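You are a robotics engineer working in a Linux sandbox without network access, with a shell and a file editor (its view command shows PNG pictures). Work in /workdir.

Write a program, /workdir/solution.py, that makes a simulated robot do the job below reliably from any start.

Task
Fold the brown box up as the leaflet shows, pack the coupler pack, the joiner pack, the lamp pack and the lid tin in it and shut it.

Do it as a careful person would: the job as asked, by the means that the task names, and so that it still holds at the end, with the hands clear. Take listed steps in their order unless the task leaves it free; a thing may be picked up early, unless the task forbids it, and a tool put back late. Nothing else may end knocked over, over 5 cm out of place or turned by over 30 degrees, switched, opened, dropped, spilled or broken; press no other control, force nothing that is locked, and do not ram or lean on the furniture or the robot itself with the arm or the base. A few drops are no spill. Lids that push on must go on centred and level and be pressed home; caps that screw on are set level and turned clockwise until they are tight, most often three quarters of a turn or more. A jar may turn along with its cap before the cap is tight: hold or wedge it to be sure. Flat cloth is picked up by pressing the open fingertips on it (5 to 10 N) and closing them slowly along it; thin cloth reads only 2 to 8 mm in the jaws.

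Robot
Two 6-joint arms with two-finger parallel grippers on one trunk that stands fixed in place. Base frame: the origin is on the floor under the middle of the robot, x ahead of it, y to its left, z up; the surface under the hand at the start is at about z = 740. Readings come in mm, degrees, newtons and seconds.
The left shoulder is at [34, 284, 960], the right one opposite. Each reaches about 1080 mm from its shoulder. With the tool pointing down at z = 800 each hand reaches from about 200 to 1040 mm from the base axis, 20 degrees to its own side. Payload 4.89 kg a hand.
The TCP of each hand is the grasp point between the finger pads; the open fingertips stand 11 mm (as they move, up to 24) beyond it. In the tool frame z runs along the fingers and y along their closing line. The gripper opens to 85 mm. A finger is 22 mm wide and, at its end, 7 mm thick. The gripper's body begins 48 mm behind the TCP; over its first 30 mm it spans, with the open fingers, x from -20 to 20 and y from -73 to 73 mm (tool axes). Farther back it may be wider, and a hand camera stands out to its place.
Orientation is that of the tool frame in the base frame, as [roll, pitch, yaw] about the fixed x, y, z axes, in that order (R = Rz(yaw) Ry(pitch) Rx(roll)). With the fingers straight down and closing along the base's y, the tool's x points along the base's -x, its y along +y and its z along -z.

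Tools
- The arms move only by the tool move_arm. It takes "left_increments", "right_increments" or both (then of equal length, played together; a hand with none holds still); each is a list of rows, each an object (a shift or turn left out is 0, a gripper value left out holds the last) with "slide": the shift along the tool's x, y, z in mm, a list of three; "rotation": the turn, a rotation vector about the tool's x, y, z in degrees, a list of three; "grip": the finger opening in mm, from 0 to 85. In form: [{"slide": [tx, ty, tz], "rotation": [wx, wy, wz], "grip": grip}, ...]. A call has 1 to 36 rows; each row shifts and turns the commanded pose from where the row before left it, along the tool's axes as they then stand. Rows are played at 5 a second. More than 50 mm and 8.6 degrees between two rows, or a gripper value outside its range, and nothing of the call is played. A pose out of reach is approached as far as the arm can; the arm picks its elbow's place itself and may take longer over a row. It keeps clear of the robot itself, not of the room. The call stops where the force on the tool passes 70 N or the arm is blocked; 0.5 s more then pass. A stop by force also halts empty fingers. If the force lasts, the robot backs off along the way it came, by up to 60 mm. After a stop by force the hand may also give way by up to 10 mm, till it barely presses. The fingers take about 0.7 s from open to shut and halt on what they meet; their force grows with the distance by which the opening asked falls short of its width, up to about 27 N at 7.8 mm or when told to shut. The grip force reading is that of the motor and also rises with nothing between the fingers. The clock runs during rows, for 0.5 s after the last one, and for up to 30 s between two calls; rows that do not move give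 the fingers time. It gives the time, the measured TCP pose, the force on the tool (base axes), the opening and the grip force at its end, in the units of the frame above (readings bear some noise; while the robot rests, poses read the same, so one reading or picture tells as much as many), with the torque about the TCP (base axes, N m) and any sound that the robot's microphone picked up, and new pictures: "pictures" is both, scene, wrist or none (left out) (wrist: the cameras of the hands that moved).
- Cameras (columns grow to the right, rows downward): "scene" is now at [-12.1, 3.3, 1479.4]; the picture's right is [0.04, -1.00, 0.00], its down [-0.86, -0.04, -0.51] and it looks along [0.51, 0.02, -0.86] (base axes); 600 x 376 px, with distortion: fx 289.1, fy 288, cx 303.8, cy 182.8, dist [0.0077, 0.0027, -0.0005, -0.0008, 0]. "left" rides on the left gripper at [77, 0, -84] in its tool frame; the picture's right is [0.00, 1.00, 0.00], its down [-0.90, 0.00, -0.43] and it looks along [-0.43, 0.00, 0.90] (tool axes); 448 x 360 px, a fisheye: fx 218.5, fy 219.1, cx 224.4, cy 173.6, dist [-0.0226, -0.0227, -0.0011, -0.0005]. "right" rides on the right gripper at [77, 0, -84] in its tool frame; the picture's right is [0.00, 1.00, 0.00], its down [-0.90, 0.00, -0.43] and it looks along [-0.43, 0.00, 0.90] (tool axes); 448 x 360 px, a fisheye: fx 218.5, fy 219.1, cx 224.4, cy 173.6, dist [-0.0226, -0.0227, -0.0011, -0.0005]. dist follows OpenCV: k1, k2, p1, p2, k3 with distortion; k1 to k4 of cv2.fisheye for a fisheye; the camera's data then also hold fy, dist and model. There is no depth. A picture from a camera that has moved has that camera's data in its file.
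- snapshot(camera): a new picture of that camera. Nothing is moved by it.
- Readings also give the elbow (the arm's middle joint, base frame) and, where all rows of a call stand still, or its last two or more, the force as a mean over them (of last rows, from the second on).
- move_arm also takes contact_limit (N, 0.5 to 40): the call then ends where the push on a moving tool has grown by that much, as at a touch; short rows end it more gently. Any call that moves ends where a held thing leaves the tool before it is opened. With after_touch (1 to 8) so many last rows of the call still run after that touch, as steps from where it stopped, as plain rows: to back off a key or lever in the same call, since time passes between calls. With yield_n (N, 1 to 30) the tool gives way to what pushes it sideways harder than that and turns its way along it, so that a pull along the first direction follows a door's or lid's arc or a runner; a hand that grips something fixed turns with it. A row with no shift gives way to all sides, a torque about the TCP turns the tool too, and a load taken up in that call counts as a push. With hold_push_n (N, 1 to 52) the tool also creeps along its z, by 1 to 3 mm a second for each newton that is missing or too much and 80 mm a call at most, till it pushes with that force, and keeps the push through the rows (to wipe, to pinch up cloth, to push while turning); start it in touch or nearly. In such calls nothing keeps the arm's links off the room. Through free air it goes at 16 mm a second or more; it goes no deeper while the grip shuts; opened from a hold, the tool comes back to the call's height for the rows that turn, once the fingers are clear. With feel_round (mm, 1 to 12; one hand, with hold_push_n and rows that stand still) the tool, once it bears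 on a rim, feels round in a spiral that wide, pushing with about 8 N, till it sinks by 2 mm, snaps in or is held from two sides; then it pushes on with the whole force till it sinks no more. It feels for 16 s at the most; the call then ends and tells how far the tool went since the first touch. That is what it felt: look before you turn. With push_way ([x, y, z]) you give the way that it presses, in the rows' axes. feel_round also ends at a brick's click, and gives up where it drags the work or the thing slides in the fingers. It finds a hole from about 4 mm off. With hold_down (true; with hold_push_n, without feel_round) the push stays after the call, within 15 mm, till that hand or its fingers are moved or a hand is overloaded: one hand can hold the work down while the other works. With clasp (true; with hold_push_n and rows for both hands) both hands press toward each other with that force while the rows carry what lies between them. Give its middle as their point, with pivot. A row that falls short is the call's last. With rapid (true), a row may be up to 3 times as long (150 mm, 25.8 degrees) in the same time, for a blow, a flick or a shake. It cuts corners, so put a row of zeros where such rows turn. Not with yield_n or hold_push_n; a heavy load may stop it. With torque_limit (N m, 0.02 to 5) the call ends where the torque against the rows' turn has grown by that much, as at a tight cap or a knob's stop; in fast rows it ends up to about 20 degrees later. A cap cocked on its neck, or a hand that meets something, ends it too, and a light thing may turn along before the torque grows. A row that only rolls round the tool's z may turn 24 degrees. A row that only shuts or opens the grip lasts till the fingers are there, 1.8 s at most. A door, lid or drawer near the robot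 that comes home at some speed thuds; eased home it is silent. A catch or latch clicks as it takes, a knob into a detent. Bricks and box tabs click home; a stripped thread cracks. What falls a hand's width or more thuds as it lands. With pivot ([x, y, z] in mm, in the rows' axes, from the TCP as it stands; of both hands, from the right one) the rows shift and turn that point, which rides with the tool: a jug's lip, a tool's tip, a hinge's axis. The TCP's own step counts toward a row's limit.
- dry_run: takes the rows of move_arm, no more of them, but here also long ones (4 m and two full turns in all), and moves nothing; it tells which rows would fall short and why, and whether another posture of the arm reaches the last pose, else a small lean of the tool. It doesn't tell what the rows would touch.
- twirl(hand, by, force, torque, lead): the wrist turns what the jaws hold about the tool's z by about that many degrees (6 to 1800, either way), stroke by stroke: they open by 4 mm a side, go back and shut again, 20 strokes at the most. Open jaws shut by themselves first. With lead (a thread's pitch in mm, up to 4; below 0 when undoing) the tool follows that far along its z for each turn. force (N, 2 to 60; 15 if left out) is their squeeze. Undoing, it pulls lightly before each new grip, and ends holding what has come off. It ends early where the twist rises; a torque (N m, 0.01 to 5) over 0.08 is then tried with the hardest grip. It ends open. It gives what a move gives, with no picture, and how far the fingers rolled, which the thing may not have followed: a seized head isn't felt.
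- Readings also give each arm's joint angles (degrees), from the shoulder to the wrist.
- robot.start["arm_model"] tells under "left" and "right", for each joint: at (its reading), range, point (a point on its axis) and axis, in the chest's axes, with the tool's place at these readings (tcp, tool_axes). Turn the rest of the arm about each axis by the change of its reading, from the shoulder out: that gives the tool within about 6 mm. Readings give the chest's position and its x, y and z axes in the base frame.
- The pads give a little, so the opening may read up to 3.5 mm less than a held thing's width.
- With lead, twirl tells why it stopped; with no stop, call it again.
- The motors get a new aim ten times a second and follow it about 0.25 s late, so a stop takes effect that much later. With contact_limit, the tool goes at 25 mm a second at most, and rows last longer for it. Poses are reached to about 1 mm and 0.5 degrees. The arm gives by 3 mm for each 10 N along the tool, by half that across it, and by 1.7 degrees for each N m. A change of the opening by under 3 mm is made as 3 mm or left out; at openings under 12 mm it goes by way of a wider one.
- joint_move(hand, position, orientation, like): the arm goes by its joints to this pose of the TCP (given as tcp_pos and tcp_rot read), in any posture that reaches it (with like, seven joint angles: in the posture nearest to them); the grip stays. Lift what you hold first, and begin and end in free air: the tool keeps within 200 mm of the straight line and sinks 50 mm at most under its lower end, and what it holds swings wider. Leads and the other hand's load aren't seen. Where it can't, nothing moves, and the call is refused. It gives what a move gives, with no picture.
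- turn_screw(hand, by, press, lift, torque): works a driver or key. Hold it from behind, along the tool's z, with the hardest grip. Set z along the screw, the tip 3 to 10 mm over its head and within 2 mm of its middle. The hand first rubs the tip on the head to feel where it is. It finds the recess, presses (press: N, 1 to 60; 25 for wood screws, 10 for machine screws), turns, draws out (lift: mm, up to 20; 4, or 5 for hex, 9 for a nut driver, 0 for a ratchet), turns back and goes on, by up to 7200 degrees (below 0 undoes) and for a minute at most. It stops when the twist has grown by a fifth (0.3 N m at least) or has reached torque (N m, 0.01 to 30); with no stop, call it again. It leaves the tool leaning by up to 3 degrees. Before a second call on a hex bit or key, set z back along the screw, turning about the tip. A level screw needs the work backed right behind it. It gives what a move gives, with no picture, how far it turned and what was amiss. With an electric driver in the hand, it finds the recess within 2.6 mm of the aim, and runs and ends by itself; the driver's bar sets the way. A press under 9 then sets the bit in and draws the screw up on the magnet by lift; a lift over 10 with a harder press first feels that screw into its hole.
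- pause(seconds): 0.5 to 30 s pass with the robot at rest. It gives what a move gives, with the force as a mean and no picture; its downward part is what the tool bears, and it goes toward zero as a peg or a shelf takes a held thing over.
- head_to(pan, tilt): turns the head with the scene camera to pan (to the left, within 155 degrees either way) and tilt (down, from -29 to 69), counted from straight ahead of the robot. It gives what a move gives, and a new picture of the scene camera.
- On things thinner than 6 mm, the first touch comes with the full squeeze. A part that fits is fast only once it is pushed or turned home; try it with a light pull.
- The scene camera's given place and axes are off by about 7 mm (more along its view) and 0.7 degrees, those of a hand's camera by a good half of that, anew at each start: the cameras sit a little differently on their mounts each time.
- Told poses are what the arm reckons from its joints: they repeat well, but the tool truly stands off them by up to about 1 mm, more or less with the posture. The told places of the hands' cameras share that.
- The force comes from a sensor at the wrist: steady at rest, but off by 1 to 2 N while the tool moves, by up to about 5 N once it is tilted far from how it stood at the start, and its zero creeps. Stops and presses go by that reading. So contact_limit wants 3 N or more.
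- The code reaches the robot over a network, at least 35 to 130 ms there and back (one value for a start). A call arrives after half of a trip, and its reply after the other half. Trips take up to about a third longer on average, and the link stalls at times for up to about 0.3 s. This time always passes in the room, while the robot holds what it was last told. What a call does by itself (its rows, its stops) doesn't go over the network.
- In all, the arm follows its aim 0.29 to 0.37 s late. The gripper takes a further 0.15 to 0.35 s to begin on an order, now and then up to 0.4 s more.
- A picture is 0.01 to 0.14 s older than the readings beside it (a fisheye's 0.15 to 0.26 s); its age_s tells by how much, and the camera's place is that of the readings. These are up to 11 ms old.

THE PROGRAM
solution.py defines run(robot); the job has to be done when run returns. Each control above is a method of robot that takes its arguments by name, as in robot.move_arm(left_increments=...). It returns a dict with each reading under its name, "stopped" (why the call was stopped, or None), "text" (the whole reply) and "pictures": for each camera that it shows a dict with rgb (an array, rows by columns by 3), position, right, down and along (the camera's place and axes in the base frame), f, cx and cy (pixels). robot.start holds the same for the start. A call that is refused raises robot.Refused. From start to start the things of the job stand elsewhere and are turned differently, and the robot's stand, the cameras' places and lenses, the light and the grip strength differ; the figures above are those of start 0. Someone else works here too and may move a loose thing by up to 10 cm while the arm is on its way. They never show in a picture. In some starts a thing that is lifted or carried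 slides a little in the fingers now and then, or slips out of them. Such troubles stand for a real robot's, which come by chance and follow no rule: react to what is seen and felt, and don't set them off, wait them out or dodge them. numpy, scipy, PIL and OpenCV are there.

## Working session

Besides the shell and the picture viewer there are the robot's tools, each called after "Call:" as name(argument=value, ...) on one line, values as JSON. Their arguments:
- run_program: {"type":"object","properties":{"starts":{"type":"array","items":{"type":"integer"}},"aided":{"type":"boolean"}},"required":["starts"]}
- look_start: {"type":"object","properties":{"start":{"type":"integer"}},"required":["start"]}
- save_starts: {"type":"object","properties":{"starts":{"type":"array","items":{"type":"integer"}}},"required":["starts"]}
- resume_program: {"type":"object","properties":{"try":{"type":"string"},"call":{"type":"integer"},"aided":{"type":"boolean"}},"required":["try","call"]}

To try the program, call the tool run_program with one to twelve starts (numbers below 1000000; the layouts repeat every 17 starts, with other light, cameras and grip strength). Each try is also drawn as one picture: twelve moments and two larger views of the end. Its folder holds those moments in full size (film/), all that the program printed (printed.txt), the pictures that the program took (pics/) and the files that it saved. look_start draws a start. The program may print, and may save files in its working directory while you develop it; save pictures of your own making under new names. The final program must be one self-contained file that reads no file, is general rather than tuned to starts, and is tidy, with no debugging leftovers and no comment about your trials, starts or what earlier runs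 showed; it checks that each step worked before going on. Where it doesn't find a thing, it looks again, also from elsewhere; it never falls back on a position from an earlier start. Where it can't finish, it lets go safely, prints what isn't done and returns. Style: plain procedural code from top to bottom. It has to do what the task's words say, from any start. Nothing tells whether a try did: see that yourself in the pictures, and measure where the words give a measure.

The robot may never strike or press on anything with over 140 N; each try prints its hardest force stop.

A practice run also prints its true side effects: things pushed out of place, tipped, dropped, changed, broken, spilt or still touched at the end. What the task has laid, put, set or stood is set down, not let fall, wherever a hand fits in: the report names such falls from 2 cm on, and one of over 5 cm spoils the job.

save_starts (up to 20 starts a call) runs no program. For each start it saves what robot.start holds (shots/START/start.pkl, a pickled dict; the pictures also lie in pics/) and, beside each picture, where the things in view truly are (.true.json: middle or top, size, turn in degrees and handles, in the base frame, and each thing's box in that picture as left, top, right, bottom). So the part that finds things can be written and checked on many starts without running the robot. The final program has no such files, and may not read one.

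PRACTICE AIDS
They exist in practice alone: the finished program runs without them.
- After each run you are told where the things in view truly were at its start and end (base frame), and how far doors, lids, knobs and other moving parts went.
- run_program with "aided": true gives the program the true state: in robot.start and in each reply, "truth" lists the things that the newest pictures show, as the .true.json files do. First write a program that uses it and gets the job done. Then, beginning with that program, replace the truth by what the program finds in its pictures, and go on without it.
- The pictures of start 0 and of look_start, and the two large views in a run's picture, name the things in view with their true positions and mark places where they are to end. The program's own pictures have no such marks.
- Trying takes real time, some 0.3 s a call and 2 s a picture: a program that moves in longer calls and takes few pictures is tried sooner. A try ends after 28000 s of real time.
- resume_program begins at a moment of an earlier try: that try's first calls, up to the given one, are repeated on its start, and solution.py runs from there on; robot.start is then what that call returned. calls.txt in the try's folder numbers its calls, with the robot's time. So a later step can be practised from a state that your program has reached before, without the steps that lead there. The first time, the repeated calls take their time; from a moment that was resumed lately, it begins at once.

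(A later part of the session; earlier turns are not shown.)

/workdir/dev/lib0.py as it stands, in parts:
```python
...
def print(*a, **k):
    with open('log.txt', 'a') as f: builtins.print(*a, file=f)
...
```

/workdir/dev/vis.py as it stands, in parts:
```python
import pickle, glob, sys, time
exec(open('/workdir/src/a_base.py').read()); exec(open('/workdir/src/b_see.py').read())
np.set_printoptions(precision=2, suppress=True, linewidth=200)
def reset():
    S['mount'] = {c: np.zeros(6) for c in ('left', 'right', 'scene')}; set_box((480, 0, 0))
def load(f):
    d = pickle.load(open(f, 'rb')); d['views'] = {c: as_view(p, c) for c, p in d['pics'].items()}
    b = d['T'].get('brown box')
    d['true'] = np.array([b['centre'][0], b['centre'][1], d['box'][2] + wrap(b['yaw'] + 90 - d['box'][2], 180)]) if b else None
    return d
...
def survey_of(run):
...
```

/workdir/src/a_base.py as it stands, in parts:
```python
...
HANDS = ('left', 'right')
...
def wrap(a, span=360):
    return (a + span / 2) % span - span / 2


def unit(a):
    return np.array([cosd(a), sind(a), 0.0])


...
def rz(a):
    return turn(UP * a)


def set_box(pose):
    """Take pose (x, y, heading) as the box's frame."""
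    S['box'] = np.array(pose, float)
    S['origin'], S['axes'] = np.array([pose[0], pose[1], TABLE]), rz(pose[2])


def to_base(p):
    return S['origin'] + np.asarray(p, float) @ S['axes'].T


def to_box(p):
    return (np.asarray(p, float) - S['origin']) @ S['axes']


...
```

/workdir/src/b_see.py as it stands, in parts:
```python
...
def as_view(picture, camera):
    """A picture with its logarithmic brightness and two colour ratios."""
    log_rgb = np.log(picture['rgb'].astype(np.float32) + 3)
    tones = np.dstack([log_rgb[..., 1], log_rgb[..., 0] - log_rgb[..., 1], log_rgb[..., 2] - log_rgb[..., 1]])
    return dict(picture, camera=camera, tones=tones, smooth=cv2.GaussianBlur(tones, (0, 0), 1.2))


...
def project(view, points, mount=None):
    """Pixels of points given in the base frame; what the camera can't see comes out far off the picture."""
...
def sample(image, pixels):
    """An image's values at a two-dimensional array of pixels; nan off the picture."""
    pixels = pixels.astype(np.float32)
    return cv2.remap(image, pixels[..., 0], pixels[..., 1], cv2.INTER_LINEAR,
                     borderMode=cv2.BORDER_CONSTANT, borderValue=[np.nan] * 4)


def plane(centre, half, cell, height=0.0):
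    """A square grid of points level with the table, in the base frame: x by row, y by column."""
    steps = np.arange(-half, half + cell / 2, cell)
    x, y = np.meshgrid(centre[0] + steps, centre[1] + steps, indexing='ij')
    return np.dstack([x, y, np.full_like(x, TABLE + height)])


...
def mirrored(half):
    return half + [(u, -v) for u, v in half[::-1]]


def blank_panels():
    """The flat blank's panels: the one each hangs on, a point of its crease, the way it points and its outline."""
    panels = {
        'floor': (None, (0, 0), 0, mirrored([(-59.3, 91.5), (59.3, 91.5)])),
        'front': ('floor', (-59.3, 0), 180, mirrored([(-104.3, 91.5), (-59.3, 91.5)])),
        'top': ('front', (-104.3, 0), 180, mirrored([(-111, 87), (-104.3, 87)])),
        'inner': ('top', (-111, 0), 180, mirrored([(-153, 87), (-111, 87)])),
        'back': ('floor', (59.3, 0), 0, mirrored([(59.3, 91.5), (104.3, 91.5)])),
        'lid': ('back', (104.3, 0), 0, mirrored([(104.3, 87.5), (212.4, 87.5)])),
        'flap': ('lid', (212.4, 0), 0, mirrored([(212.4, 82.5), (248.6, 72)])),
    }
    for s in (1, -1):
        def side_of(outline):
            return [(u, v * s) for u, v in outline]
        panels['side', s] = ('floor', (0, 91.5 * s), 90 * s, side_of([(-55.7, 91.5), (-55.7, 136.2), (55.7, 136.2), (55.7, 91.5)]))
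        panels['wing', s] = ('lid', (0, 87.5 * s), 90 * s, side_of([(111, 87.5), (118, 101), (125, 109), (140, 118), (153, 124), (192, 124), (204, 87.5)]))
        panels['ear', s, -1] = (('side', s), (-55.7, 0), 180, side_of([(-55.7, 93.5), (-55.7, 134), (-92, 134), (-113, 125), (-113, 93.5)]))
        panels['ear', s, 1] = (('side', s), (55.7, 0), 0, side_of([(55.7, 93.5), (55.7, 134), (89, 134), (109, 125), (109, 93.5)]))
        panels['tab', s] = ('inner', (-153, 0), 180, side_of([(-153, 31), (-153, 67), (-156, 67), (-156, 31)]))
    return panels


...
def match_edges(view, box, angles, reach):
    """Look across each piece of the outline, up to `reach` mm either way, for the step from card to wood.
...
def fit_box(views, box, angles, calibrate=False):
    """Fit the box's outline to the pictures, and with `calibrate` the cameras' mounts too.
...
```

View /workdir/v/res.png

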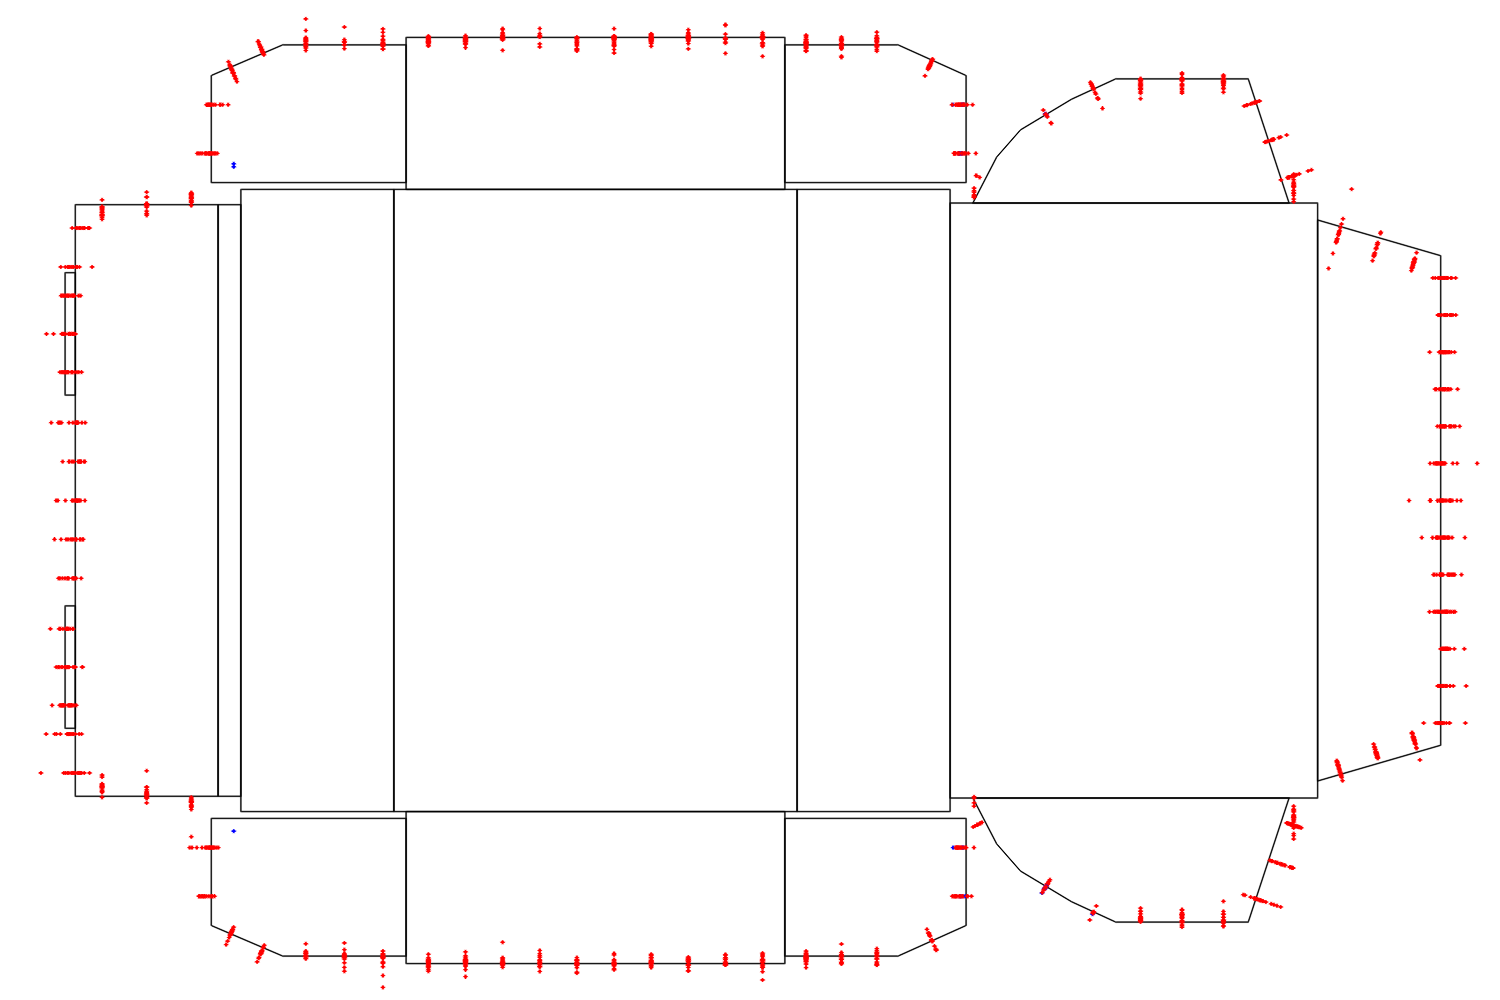

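```bash
cd /workdir && python3 - <<'E'
s=open('src/b_see.py').read()
s=s.replace("mirrored([(212.4, 82.5), (248.6, 72)])","mirrored([(212.4, 82), (249, 70.5)])")
s=s.replace("mirrored([(-153, 87), (-111, 87)])","mirrored([(-153, 86), (-111, 88)])")
s=s.replace("mirrored([(-111, 87), (-104.3, 87)])","mirrored([(-111, 88), (-104.3, 88)])")
s=s.replace("mirrored([(104.3, 87.5), (212.4, 87.5)])","mirrored([(104.3, 89), (212.4, 89)])")
s=s.replace("(192, 124), (204, 87.5)","(192.5, 123.8), (205, 87.5)").replace("(153, 124)","(153, 123.8)")
s=s.replace("(89, 134), (109, 125), (109, 93.5)","(88, 134), (108.5, 124.5), (108.5, 93.5)")
s=s.replace("(-55.7, 136.2), (55.7, 136.2)","(-55.7, 136), (55.7, 136)")
open('src/b_see.py','w').write(s)
E
cat > dev/fitt.py <<'E'
exec(open('/workdir/dev/vis.py').read())
rng=np.random.default_rng(0)
for run in sys.argv[1:]:
    views, box = survey_of(run)
    for f in sorted(glob.glob(f'/workdir/runs/{run}/d*_find.pkl')):
        d=load(f); set_box(d['box'])
        if d['true'] is None: print(f[-12:], 'no truth'); continue
        vs=[d['views'][h] for h in HANDS]
        out=[]
        t=time.time()
        for start in (d['box'], d['true']+[4,-3,1.5]):
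            b,q=fit_box(vs,np.array(start),d['angles']); out+= [b-d['true'],round(q,2)]
        print(f[-12:], d['box']-d['true'], *out, [match_edges(v,b,d['angles'],2)['seen'] for v in vs], round(time.time()-t,1), len(d['angles']))
print(d['T']['brown box'])
E
python3 dev/fitt.py 048_start0 048_start1 048_start4 2>&1 | sed 's/np.int64//g'
```

```text
048_start0 scene [ 12. -14.   0.] coarse [ 0. -2.  0.] fit [ 0.02 -0.19 -0.27] 0.91 [ 4.52 -1.81 -5.04  0.25  0.02 -0.1 ] [ 0.1   1.52  0.44  0.11 -0.02  0.06]
d08_find.pkl [0. 0. 0.] [-0.29 -0.63 -0.24] 0.82 [-0.29 -0.64 -0.24] 0.82 [(105), (103)] 0.4 0
d09_find.pkl [0. 0. 0.] [-1.09 -0.84 -0.12] 0.78 [-1.09 -0.85 -0.12] 0.78 [(62), (68)] 0.4 0
d10_find.pkl [0. 1. 0.] [-0.74 -0.01 -0.12] 0.84 [-0.74 -0.02 -0.12] 0.84 [(107), (95)] 0.4 1
d11_find.pkl [0. 0. 0.] [-0.22 -0.72  0.01] 0.81 [-0.21 -0.72  0.02] 0.81 [(57), (68)] 0.4 1
d12_find.pkl [-1.  0.  0.] [-0.94 -0.63 -0.22] 0.92 [-0.94 -0.65 -0.21] 0.92 [(114), (93)] 0.3 4
d13_find.pkl [0. 0. 0.] [-0.89 -0.15 -0.03] 0.9 [-0.88 -0.16 -0.03] 0.9 [(65), (65)] 0.4 4
d14_find.pkl [0. 0. 0.] [-0.69 -0.01 -0.15] 0.95 [-0.69 -0.01 -0.15] 0.95 [(116), (71)] 0.2 6
d15_find.pkl [0. 0. 0.] [-1.26 -0.29 -0.23] 0.75 [-1.26 -0.28 -0.23] 0.75 [(36), (48)] 0.3 6
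d16_find.pkl [-4. -1.  0.] [-1.85 -1.11 -0.51] 0.53 [-1.83 -1.1  -0.48] 0.53 [(19), (39)] 0.4 9
d17_find.pkl [1. 1. 0.] [ 0.26 -0.22 -0.34] 0.94 [ 0.27 -0.24 -0.33] 0.94 [(100), (97)] 0.4 9
d18_find.pkl [0. 0. 0.] [ 0.5   0.37 -0.14] 0.91 [ 0.51  0.36 -0.14] 0.92 [(58), (97)] 0.4 9
d19_find.pkl [-1.  0.  0.] [ 0.18  0.11 -0.04] 0.71 [ 0.19  0.07 -0.02] 0.71 [(19), (44)] 0.4 9
d20_find.pkl [0. 0. 0.] [ 0.69 -0.44 -0.26] 0.81 [ 0.7  -0.44 -0.25] 0.81 [(90), (93)] 0.4 10
d21_find.pkl [0. 0. 0.] [ 0.55 -0.72  0.12] 0.59 [ 0.57 -0.73  0.13] 0.58 [(47), (95)] 0.4 10
d22_find.pkl [0. 0. 0.] [0.7  0.14 0.11] 0.84 [0.71 0.13 0.12] 0.83 [(94), (96)] 0.3 11
d23_find.pkl [0. 0. 0.] [ 0.63 -0.22  0.31] 0.66 [ 0.64 -0.23  0.32] 0.66 [(75), (55)] 0.4 11
d24_find.pkl [-1.  0.  0.] [-0.19 -1.1  -0.5 ] 0.94 [-0.17 -1.11 -0.49] 0.94 [(93), (90)] 0.4 12
d25_find.pkl [0. 0. 0.] [-0.08 -0.57 -0.31] 0.92 [-0.07 -0.58 -0.31] 0.92 [(65), (90)] 0.4 12
d26_find.pkl [0. 1. 0.] [ 0.12  0.74 -0.06] 0.8 [ 0.13  0.71 -0.05] 0.8 [(50), (45)] 0.3 12
d27_find.pkl [0. 0. 0.] [ 0.73 -0.76 -0.37] 0.88 [ 0.78 -0.76 -0.32] 0.87 [(66), (67)] 0.2 14
d44_find.pkl [0. 0. 0.] [ 0.56 -1.1  -0.27] 0.89 [ 0.57 -1.1  -0.25] 0.89 [(72), (71)] 0.3 14
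d45_find.pkl [0. 0. 0.] [ 0.85 -0.76 -0.28] 0.85 [ 0.86 -0.8  -0.26] 0.85 [(52), (71)] 0.3 14
d46_find.pkl [0. 1. 0.] [ 1.    0.59 -0.2 ] 0.91 [ 1.    0.59 -0.2 ] 0.91 [(54), (79)] 0.3 14
048_start1 scene [  3. -10.   0.] coarse [ 3. -1.  0.] fit [1.58 0.93 0.52] 0.81 [ 4.43 -1.72 -9.48  0.43 -0.5  -0.2 ] [ 0.2   3.12  3.94 -0.07  0.11  0.11]
d08_find.pkl [0. 0. 0.] [1.59 0.69 0.53] 0.75 [1.6  0.68 0.53] 0.75 [(94), (101)] 0.4 0
d09_find.pkl [0. 0. 0.] [1.57 0.21 0.31] 0.61 [1.57 0.21 0.32] 0.63 [(54), (65)] 0.4 0
d10_find.pkl [-1.  1.  0.] [1.18 1.01 0.59] 0.85 [1.19 1.01 0.6 ] 0.86 [(108), (104)] 0.4 1
d11_find.pkl [0. 0. 0.] [0.82 0.78 0.91] 0.59 [0.82 0.79 0.91] 0.59 [(80), (82)] 0.4 1
d12_find.pkl [-1.  0.  0.] [0.95 0.81 0.58] 0.85 [0.96 0.81 0.58] 0.85 [(101), (94)] 0.3 4
d13_find.pkl [0. 0. 0.] [0.61 0.54 0.26] 0.78 [0.61 0.54 0.26] 0.78 [(71), (64)] 0.4 4
d14_find.pkl [-1.  0.  0.] [0.64 1.13 0.56] 0.84 [0.65 1.13 0.56] 0.84 [(100), (70)] 0.3 6
d15_find.pkl [ 0. -1.  0.] [1.22 0.66 0.33] 0.74 [1.24 0.66 0.34] 0.74 [(42), (32)] 0.3 6
d16_find.pkl [0. 0. 0.] [2.89 1.11 0.84] 0.59 [2.91 1.11 0.86] 0.59 [(29), (30)] 0.4 9
d17_find.pkl [-4.  0.  0.] [-0.29 -0.35 -0.03] 0.9 [-0.28 -0.36 -0.02] 0.9 [(104), (118)] 0.4 9
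d18_find.pkl [0. 0. 0.] [0.   0.86 0.13] 0.81 [-0.    0.85  0.13] 0.82 [(58), (102)] 0.4 9
d19_find.pkl [0. 0. 0.] [-1.22  0.63  0.19] 0.85 [-1.22  0.63  0.19] 0.85 [(23), (36)] 0.4 9
d20_find.pkl [-3.  0.  0.] [-0.43  0.2   0.24] 0.72 [-0.42  0.2   0.24] 0.72 [(90), (101)] 0.3 10
d21_find.pkl [0. 0. 0.] [-0.46  0.21 -0.03] 0.52 [-0.42  0.22 -0.04] 0.53 [(51), (88)] 0.4 10
d22_find.pkl [0. 0. 0.] [-0.47  0.05 -0.34] 0.87 [-0.46  0.04 -0.34] 0.87 [(106), (94)] 0.3 11
d23_find.pkl [0. 0. 0.] [-1.07  0.05 -0.2 ] 0.72 [-0.98  0.12 -0.17] 0.71 [(74), (55)] 0.4 11
d24_find.pkl [-1.  0.  0.] [-0.41 -0.14  0.15] 0.92 [-0.4  -0.14  0.15] 0.91 [(105), (115)] 0.3 12
d25_find.pkl [0. 0. 0.] [-0.53  0.67 -0.15] 0.89 [-0.53  0.67 -0.15] 0.88 [(66), (115)] 0.4 12
d26_find.pkl [0. 0. 0.] [-0.38  1.16 -0.15] 0.9 [-0.37  1.16 -0.15] 0.9 [(66), (44)] 0.4 12
d27_find.pkl [-25. -15.   0.] [-22.15 -12.58  -1.33] 0.38 [ 0.54 -0.84 -0.15] 0.71 [(78), (73)] 0.4 14
d44_find.pkl [-1.  1.  0.] [-1.1  -0.57 -0.1 ] 0.64 [-1.1  -0.59 -0.09] 0.64 [(83), (114)] 0.4 14
d45_find.pkl [0. 0. 0.] [-0.87  0.57  0.09] 0.61 [-0.86  0.56  0.1 ] 0.61 [(53), (114)] 0.5 14
d46_find.pkl [0. 0. 0.] [-0.22  0.99 -0.16] 0.65 [-0.22  1.01 -0.2 ] 0.64 [(61), (33)] 0.4 14
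d47_find.pkl [-5. -7.  0.] [-0.71 -0.91 -0.41] 0.65 [-0.69 -0.9  -0.47] 0.65 [(84), (91)] 0.7 14
048_start4 scene [-21.  -3.  -1.] coarse [ 0. -3.  1.] fit [ 0.11 -0.48  0.46] 0.81 [ 4.05  0.02 -3.12 -0.04  0.7  -0.03] [-1.36  2.22  5.63 -0.04  0.11  0.19]
d08_find.pkl [0. 0. 0.] [-0.64 -1.05  0.55] 0.69 [-0.64 -1.05  0.55] 0.69 [(101), (82)] 0.3 0
d09_find.pkl [ 0.  0. -1.] [-0.01 -0.27 -0.78] 0.71 [-0.01 -0.28 -0.77] 0.71 [(64), (75)] 0.3 0
d10_find.pkl [0. 0. 1.] [ 0.05 -0.67  0.53] 0.91 [ 0.05 -0.67  0.53] 0.91 [(98), (106)] 0.3 1
d11_find.pkl [-1.  0.  0.] [-1.14 -0.35  0.6 ] 0.86 [-1.13 -0.35  0.6 ] 0.86 [(56), (77)] 0.3 1
d12_find.pkl [-2.  0. -1.] [-0.4  -1.73 -0.07] 0.78 [-0.38 -1.72 -0.07] 0.77 [(95), (72)] 0.7 4
d13_find.pkl [0. 0. 0.] [ 0.03 -1.33 -0.49] 0.81 [ 0.03 -1.34 -0.49] 0.81 [(48), (83)] 0.5 4
d14_find.pkl [-1.  0.  0.] [-0.83 -1.64 -0.32] 0.76 [-0.83 -1.65 -0.32] 0.76 [(72), (71)] 0.4 6
d15_find.pkl [0. 1. 0.] [-0.75 -0.67 -0.29] 0.78 [-0.75 -0.7  -0.29] 0.78 [(35), (32)] 0.4 6
d16_find.pkl [-2. -1.  0.] [ 0.01 -0.36 -0.55] 0.56 [ 0.02 -0.37 -0.55] 0.55 [(35), (30)] 0.5 9
d17_find.pkl [0. 1. 0.] [ 1.   -1.85  0.5 ] 0.75 [ 1.02 -1.87  0.52] 0.75 [(115), (76)] 0.3 9
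d18_find.pkl [0. 0. 0.] [ 0.66 -0.58  0.32] 0.74 [ 0.79 -0.59  0.36] 0.75 [(116), (58)] 0.3 9
d19_find.pkl [-1.  0.  0.] [0.   0.91 0.15] 0.46 [0.07 0.84 0.18] 0.46 [(44), (23)] 0.6 9
d20_find.pkl [0. 0. 0.] [0.97 0.51 0.06] 0.7 [0.99 0.49 0.07] 0.7 [(114), (96)] 0.5 10
d21_find.pkl [0. 0. 0.] [0.43 0.79 0.23] 0.58 [0.42 0.77 0.23] 0.58 [(76), (47)] 0.3 10
d22_find.pkl [-2.  0.  0.] [ 1.03 -0.32 -0.05] 0.78 [ 1.05 -0.32 -0.04] 0.78 [(97), (82)] 0.3 11
{'name': 'brown box', 'centre': [643.0, -10.0, 742.0], 'size': [183.0, 118.0, 3.0], 'yaw': -40.0, 'tilt': 0, 'foot_top_z': [740.0, 743.0]}
```

```bash
cd /workdir && ls shots/0 shots/0/* && python3 - <<'E'
import pickle, numpy as np, cv2, glob
ims=[]
for k in (0,1,4,7,12,13):
    d=pickle.load(open(f'shots/{k}/start.pkl','rb'))
    ims.append(cv2.resize(d['pictures']['scene']['rgb'],None,fx=1.25,fy=1.25,interpolation=cv2.INTER_CUBIC))
m=np.vstack([np.hstack(ims[i:i+2]) for i in (0,2,4)])
cv2.imwrite('v/m.png',m[...,::-1])
E
```

```text
shots/0/start.pkl

shots/0:
pics
start.pkl

shots/0/pics:
000_left.json
000_left.png
000_left.true.json
000_right.json
000_right.png
000_right.true.json
000_scene.json
000_scene.png
000_scene.true.json
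```

View /workdir/v/m.png

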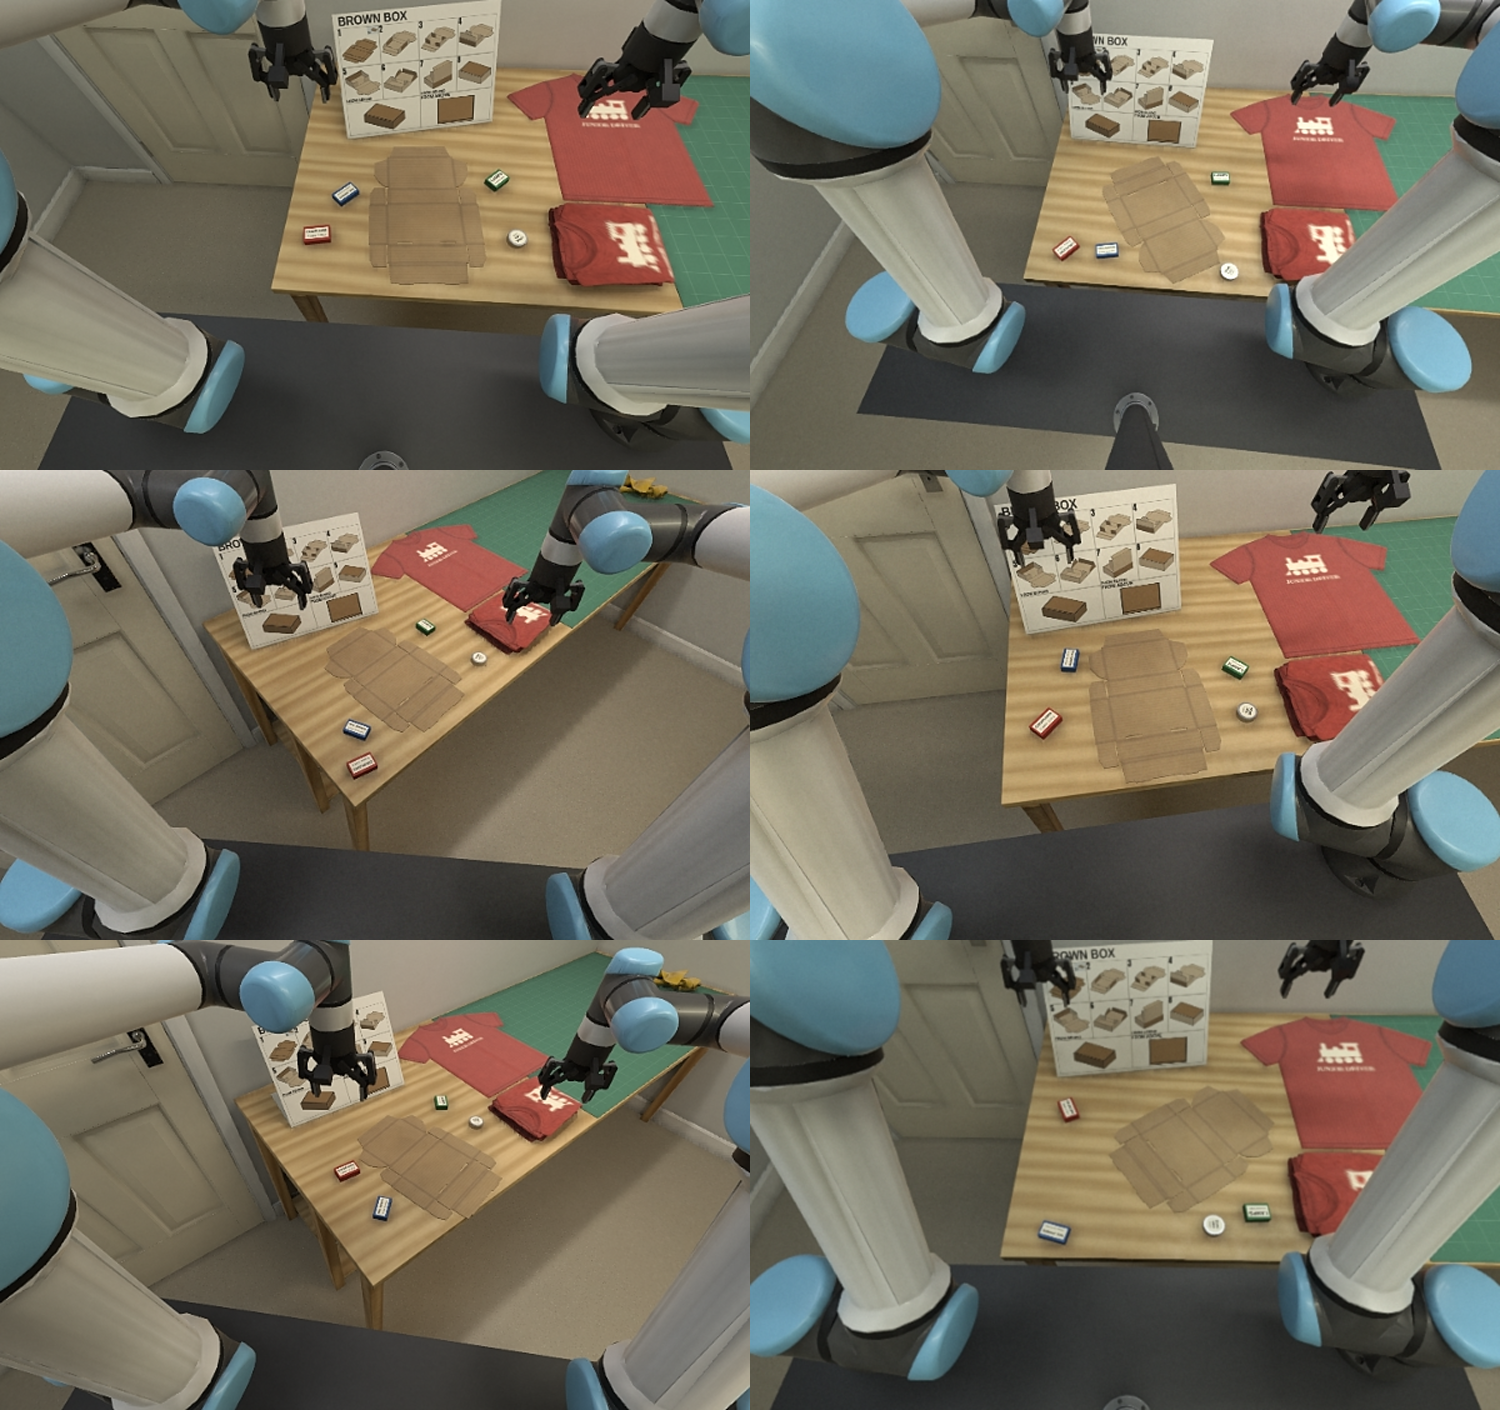

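```bash
cd /workdir && cat > dev/near.py <<'E'
exec(open('/workdir/dev/vis.py').read())
rows=[]
for run in ('048_start0','048_start1'):
    survey_of(run)
    fs=sorted(glob.glob(f'/workdir/runs/{run}/d*_near.pkl'))
    ims=[]; tops=[]
    for k,name in enumerate(['coupler pack','lid tin','joiner pack','lamp pack']):
        d=load(fs[3*k]); v=list(d['views'].values())[0]; t=d['T'][name]
        ims.append(v['rgb'])
        g=plane((0,0),45,0.2,t['size'][2]); g[...,:2]=g[...,:2]@rz(t['yaw'])[:2,:2].T+t['centre'][:2]
        top=np.nan_to_num(sample(v['rgb'].astype(np.float32),project(v,g))).astype(np.uint8)[:448,:448][::-1,::-1].copy()
        for q in range(-40,41,10):
            c=int(222+q*5); top[c,::6]=255; top[::6,c]=255
        tops.append(top); print(t)
    rows+=[np.hstack(ims),np.hstack(tops)]
cv2.imwrite('/workdir/v/m.png',np.vstack(rows[:2]+rows[3:])[...,::-1])
E
python3 dev/near.py
```

```text
048_start0 scene [ 12. -14.   0.] coarse [ 0. -2.  0.] fit [ 0.02 -0.19 -0.27] 0.91 [ 4.52 -1.81 -5.04  0.25  0.02 -0.1 ] [ 0.1   1.52  0.44  0.11 -0.02  0.06]
{'name': 'coupler pack', 'centre': [382.0, 185.0, 749.0], 'size': [62.0, 40.0, 19.0], 'yaw': -80.0, 'tilt': 0, 'foot_top_z': [740.0, 759.0]}
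{'name': 'lid tin', 'centre': [400.0, -284.0, 749.0], 'size': [45.0, 45.0, 18.0], 'yaw': 128.0, 'tilt': 0, 'foot_top_z': [740.0, 758.0]}
{'name': 'joiner pack', 'centre': [565.0, 134.0, 749.0], 'size': [60.0, 36.0, 18.0], 'yaw': 132.0, 'tilt': 0, 'foot_top_z': [740.0, 758.0]}
{'name': 'lamp pack', 'centre': [571.0, -254.0, 749.0], 'size': [52.0, 38.0, 19.0], 'yaw': -46.0, 'tilt': 0, 'foot_top_z': [740.0, 759.0]}
048_start1 scene [  3. -10.   0.] coarse [ 3. -1.  0.] fit [1.58 0.93 0.52] 0.81 [ 4.43 -1.72 -9.48  0.43 -0.5  -0.2 ] [ 0.2   3.12  3.94 -0.07  0.11  0.11]
{'name': 'coupler pack', 'centre': [286.0, 218.0, 749.0], 'size': [62.0, 40.0, 19.0], 'yaw': 138.0, 'tilt': 0, 'foot_top_z': [740.0, 759.0]}
{'name': 'lid tin', 'centre': [251.0, -219.0, 749.0], 'size': [45.0, 45.0, 18.0], 'yaw': -34.0, 'tilt': 0, 'foot_top_z': [740.0, 758.0]}
{'name': 'joiner pack', 'centre': [288.0, 105.0, 749.0], 'size': [60.0, 36.0, 18.0], 'yaw': -80.0, 'tilt': 0, 'foot_top_z': [740.0, 758.0]}
{'name': 'lamp pack', 'centre': [556.0, -216.0, 749.0], 'size': [52.0, 38.0, 19.0], 'yaw': -88.0, 'tilt': 0, 'foot_top_z': [740.0, 759.0]}
```

View /workdir/v/m.png

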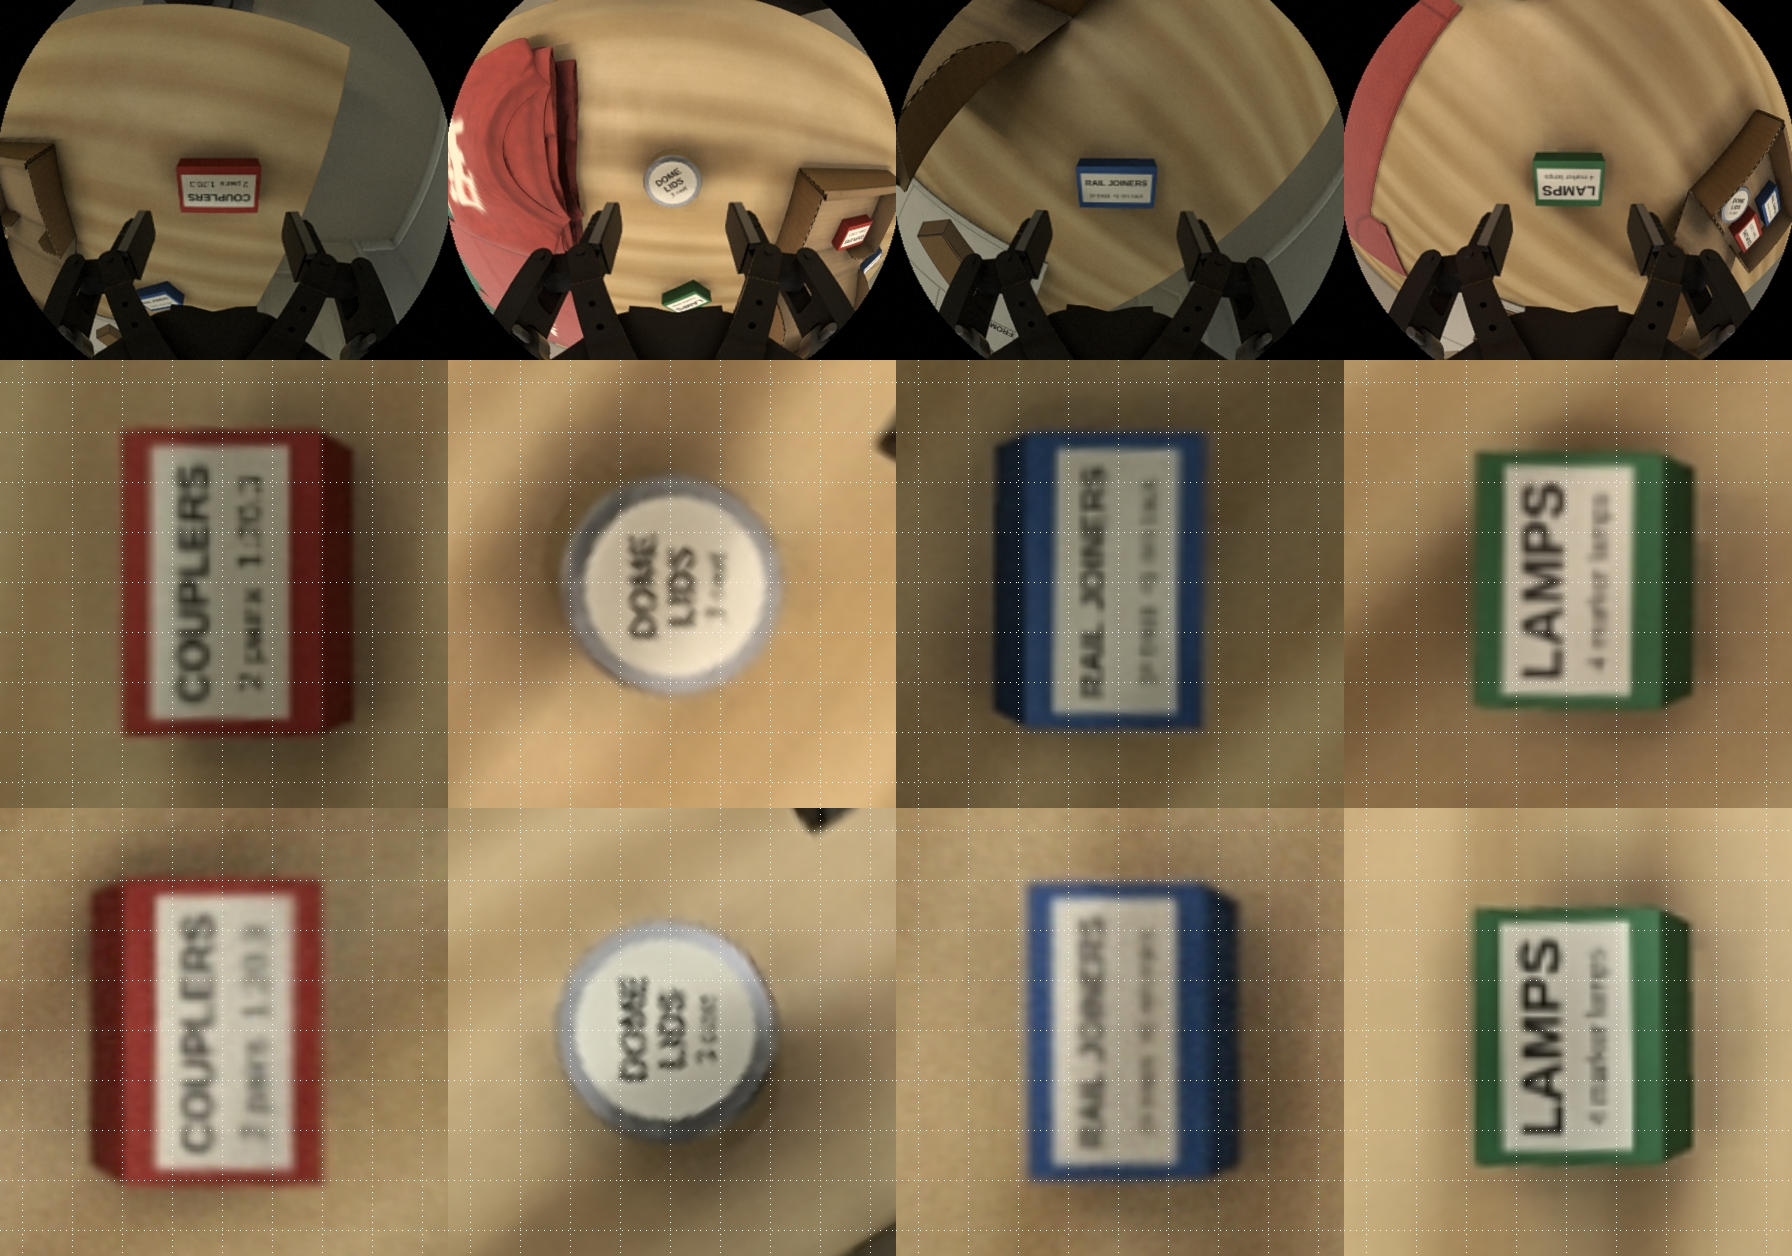

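```bash
cd /workdir && cat > dev/geo.py <<'E'
exec(open('/workdir/dev/vis.py').read())
import json
L=[(433,-70,4),(463,-20,-152),(372,27,20),(464,-110,-2),(634,-9,49),(393,-2,5),(373,15,8),(412,-111,2),(454,-80,-13),(493,78,32),(409,80,14),(487,105,5),(623,-49,56),(467,-121,-55),(404,4,4),(380,3,-9),(422,21,29)]
def T_of(k):
    T={}
    for c in ('left','right','scene'):
        j=json.load(open(f'/workdir/shots/{k}/pics/000_{c}.true.json'))
        for t in (j if isinstance(j,list) else j.get('things',j)): T[t['name']]=t
    return T
if __name__=='__main__':
  for k in range(17):
    T=T_of(k); set_box(L[k])
    if k==0: print({n:t for n,t in T.items() if 'brown' not in n})
    lf=[t for n,t in T.items() if 'leaflet' in n][0]
    n=unit(lf['yaw']); 
    s=f"{k:2d} lf {to_box(lf['centre'])[:2].round()} yaw{wrap(lf['yaw'],180):.0f} |"
    for name in ('coupler pack','joiner pack','lamp pack','lid tin'):
        t=T[name]; d=(np.array(t['centre'])-lf['centre'])@rz(lf['yaw'])
        s+=f" {name[:3]} {to_box(t['centre'])[:2].round()} {wrap(t['yaw']-L[k][2],180):.0f} L{d[:2].round()}"
    print(s.replace('. ',' ').replace('.]',']'))
E
python3 dev/geo.py
```

```text
{'coupler pack': {'name': 'coupler pack', 'centre': [382.0, 185.0, 749.0], 'size': [62.0, 40.0, 19.0], 'yaw': -80.0, 'tilt': 0, 'foot_top_z': [740.0, 759.0], 'box': [243, 180, 265, 196]}, 'joiner pack': {'name': 'joiner pack', 'centre': [504.0, 131.0, 749.0], 'size': [60.0, 36.0, 18.0], 'yaw': 135.0, 'tilt': 0, 'foot_top_z': [740.0, 758.0], 'box': [265, 146, 287, 166]}, 'lamp pack': {'name': 'lamp pack', 'centre': [571.0, -254.0, 749.0], 'size': [52.0, 38.0, 19.0], 'yaw': -46.0, 'tilt': 0, 'foot_top_z': [740.0, 759.0], 'box': [387, 135, 408, 154]}, 'lid tin': {'name': 'lid tin', 'centre': [400.0, -284.0, 749.0],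 'size': [45.0, 45.0, 18.0], 'yaw': 128.0, 'tilt': 0, 'foot_top_z': [740.0, 758.0], 'box': [405, 183, 422, 199]}, 'folded red t-shirt': {'name': 'folded red t-shirt', 'centre': [397.0, -477.0, 750.0], 'size': [215.0, 244.0, 21.0], 'yaw': -1.0, 'tilt': 0, 'foot_top_z': [738.0, 762.0], 'box': [438, 164, 530, 229]}}Traceback (most recent call last):
  File "/workdir/dev/geo.py", line 14, in <module>
    lf=[t for n,t in T.items() if 'leaflet' in n][0]
       ~~~~~~~~~~~~~~~~~~~~~~~~~~~~~~~~~~~~~~~~~~^^^
IndexError: list index out of range
```

```bash
cd /workdir && cat > dev/top.py <<'E'
exec(open('/workdir/dev/vis.py').read())
src=open('/workdir/dev/geo.py').read(); exec(src[src.index('import json'):src.index('if __name__')])
ims=[]
for k in range(17):
    reset(); set_box(L[k]); T=T_of(k)
    v=as_view(pickle.load(open(f'/workdir/shots/{k}/start.pkl','rb'))['pictures']['scene'],'scene')
    c=to_base([40,0,0])
    im=np.nan_to_num(sample(v['rgb'].astype(np.float32),project(v,plane(c,420,2.5)))).astype(np.uint8)[::-1,::-1].copy()
    cv2.putText(im,str(k),(5,25),0,0.9,(255,255,0),2); ims.append(im)
    print(k,*[f"{n[:3]} {to_box(T[n]['centre'])[:2].round().astype(int)} {wrap(T[n]['yaw']-L[k][2],180):.0f}" for n in ('coupler pack','joiner pack','lamp pack','lid tin')])
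ims+=[ims[0]*0]*3
cv2.imwrite('/workdir/v/m.png',np.vstack([np.hstack(ims[i:i+5]) for i in range(0,20,5)])[...,::-1])
E
python3 dev/top.py
```

```text
0 cou [-33 258] -84 joi [ 85 196] -49 lam [ 125 -193] -50 lid [ -48 -211] -56
1 cou [  45 -293] -70 joi [  96 -193] 72 lam [ 10 217] 64 lid [281  76] -62
2 cou [ -6 189] 1 joi [149 233] -79 lam [  11 -218] 79 lid [-181 -167] 54
3 cou [-75 241] 33 joi [120 202] 62 lam [ -20 -207] 32 lid [-103 -225] -12
4 cou [-115  262] 73 joi [-34 204] 23 lam [  96 -212] -4 lid [-104 -217] -79
5 cou [-18 205] -49 joi [108 203] 87 lam [  53 -191] 16 lid [-146 -214] -80
6 cou [-69 217] -81 joi [ 61 209] -32 lam [  38 -249] 37 lid [ -66 -227] 38
7 cou [  8 237] -47 joi [177 170] -14 lam [  87 -224] 43 lid [ -38 -210] -32
8 cou [-146  171] 80 joi [-37 215] 23 lam [  38 -214] 24 lid [ -56 -183] 89
9 cou [138 178] 67 joi [123 284] -63 lam [ -19 -223] 21 lid [-206 -108] 15
10 cou [-40 243] 48 joi [165 188] 67 lam [  41 -231] -80 lid [-101 -247] 65
11 cou [-127  189] -4 joi [ 49 240] -23 lam [  53 -233] 49 lid [-169 -203] 61
12 cou [178 184] 72 joi [ 23 209] -61 lam [ 153 -226] -47 lid [  17 -222] 51
13 cou [-169  256] 78 joi [-356  -19] -50 lam [  31 -227] -33 lid [ -68 -198] 53
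14 cou [-93 175] -15 joi [ 40 235] -85 lam [ 107 -194] 50 lid [ -29 -205] 5
15 cou [-44 224] 23 joi [ 74 206] -59 lam [ 196 -214] 30 lid [ -63 -232] 45
16 cou [ 79 218] -31 joi [207 182] 3 lam [ -88 -236] 86 lid [ 104 -197] -49
```

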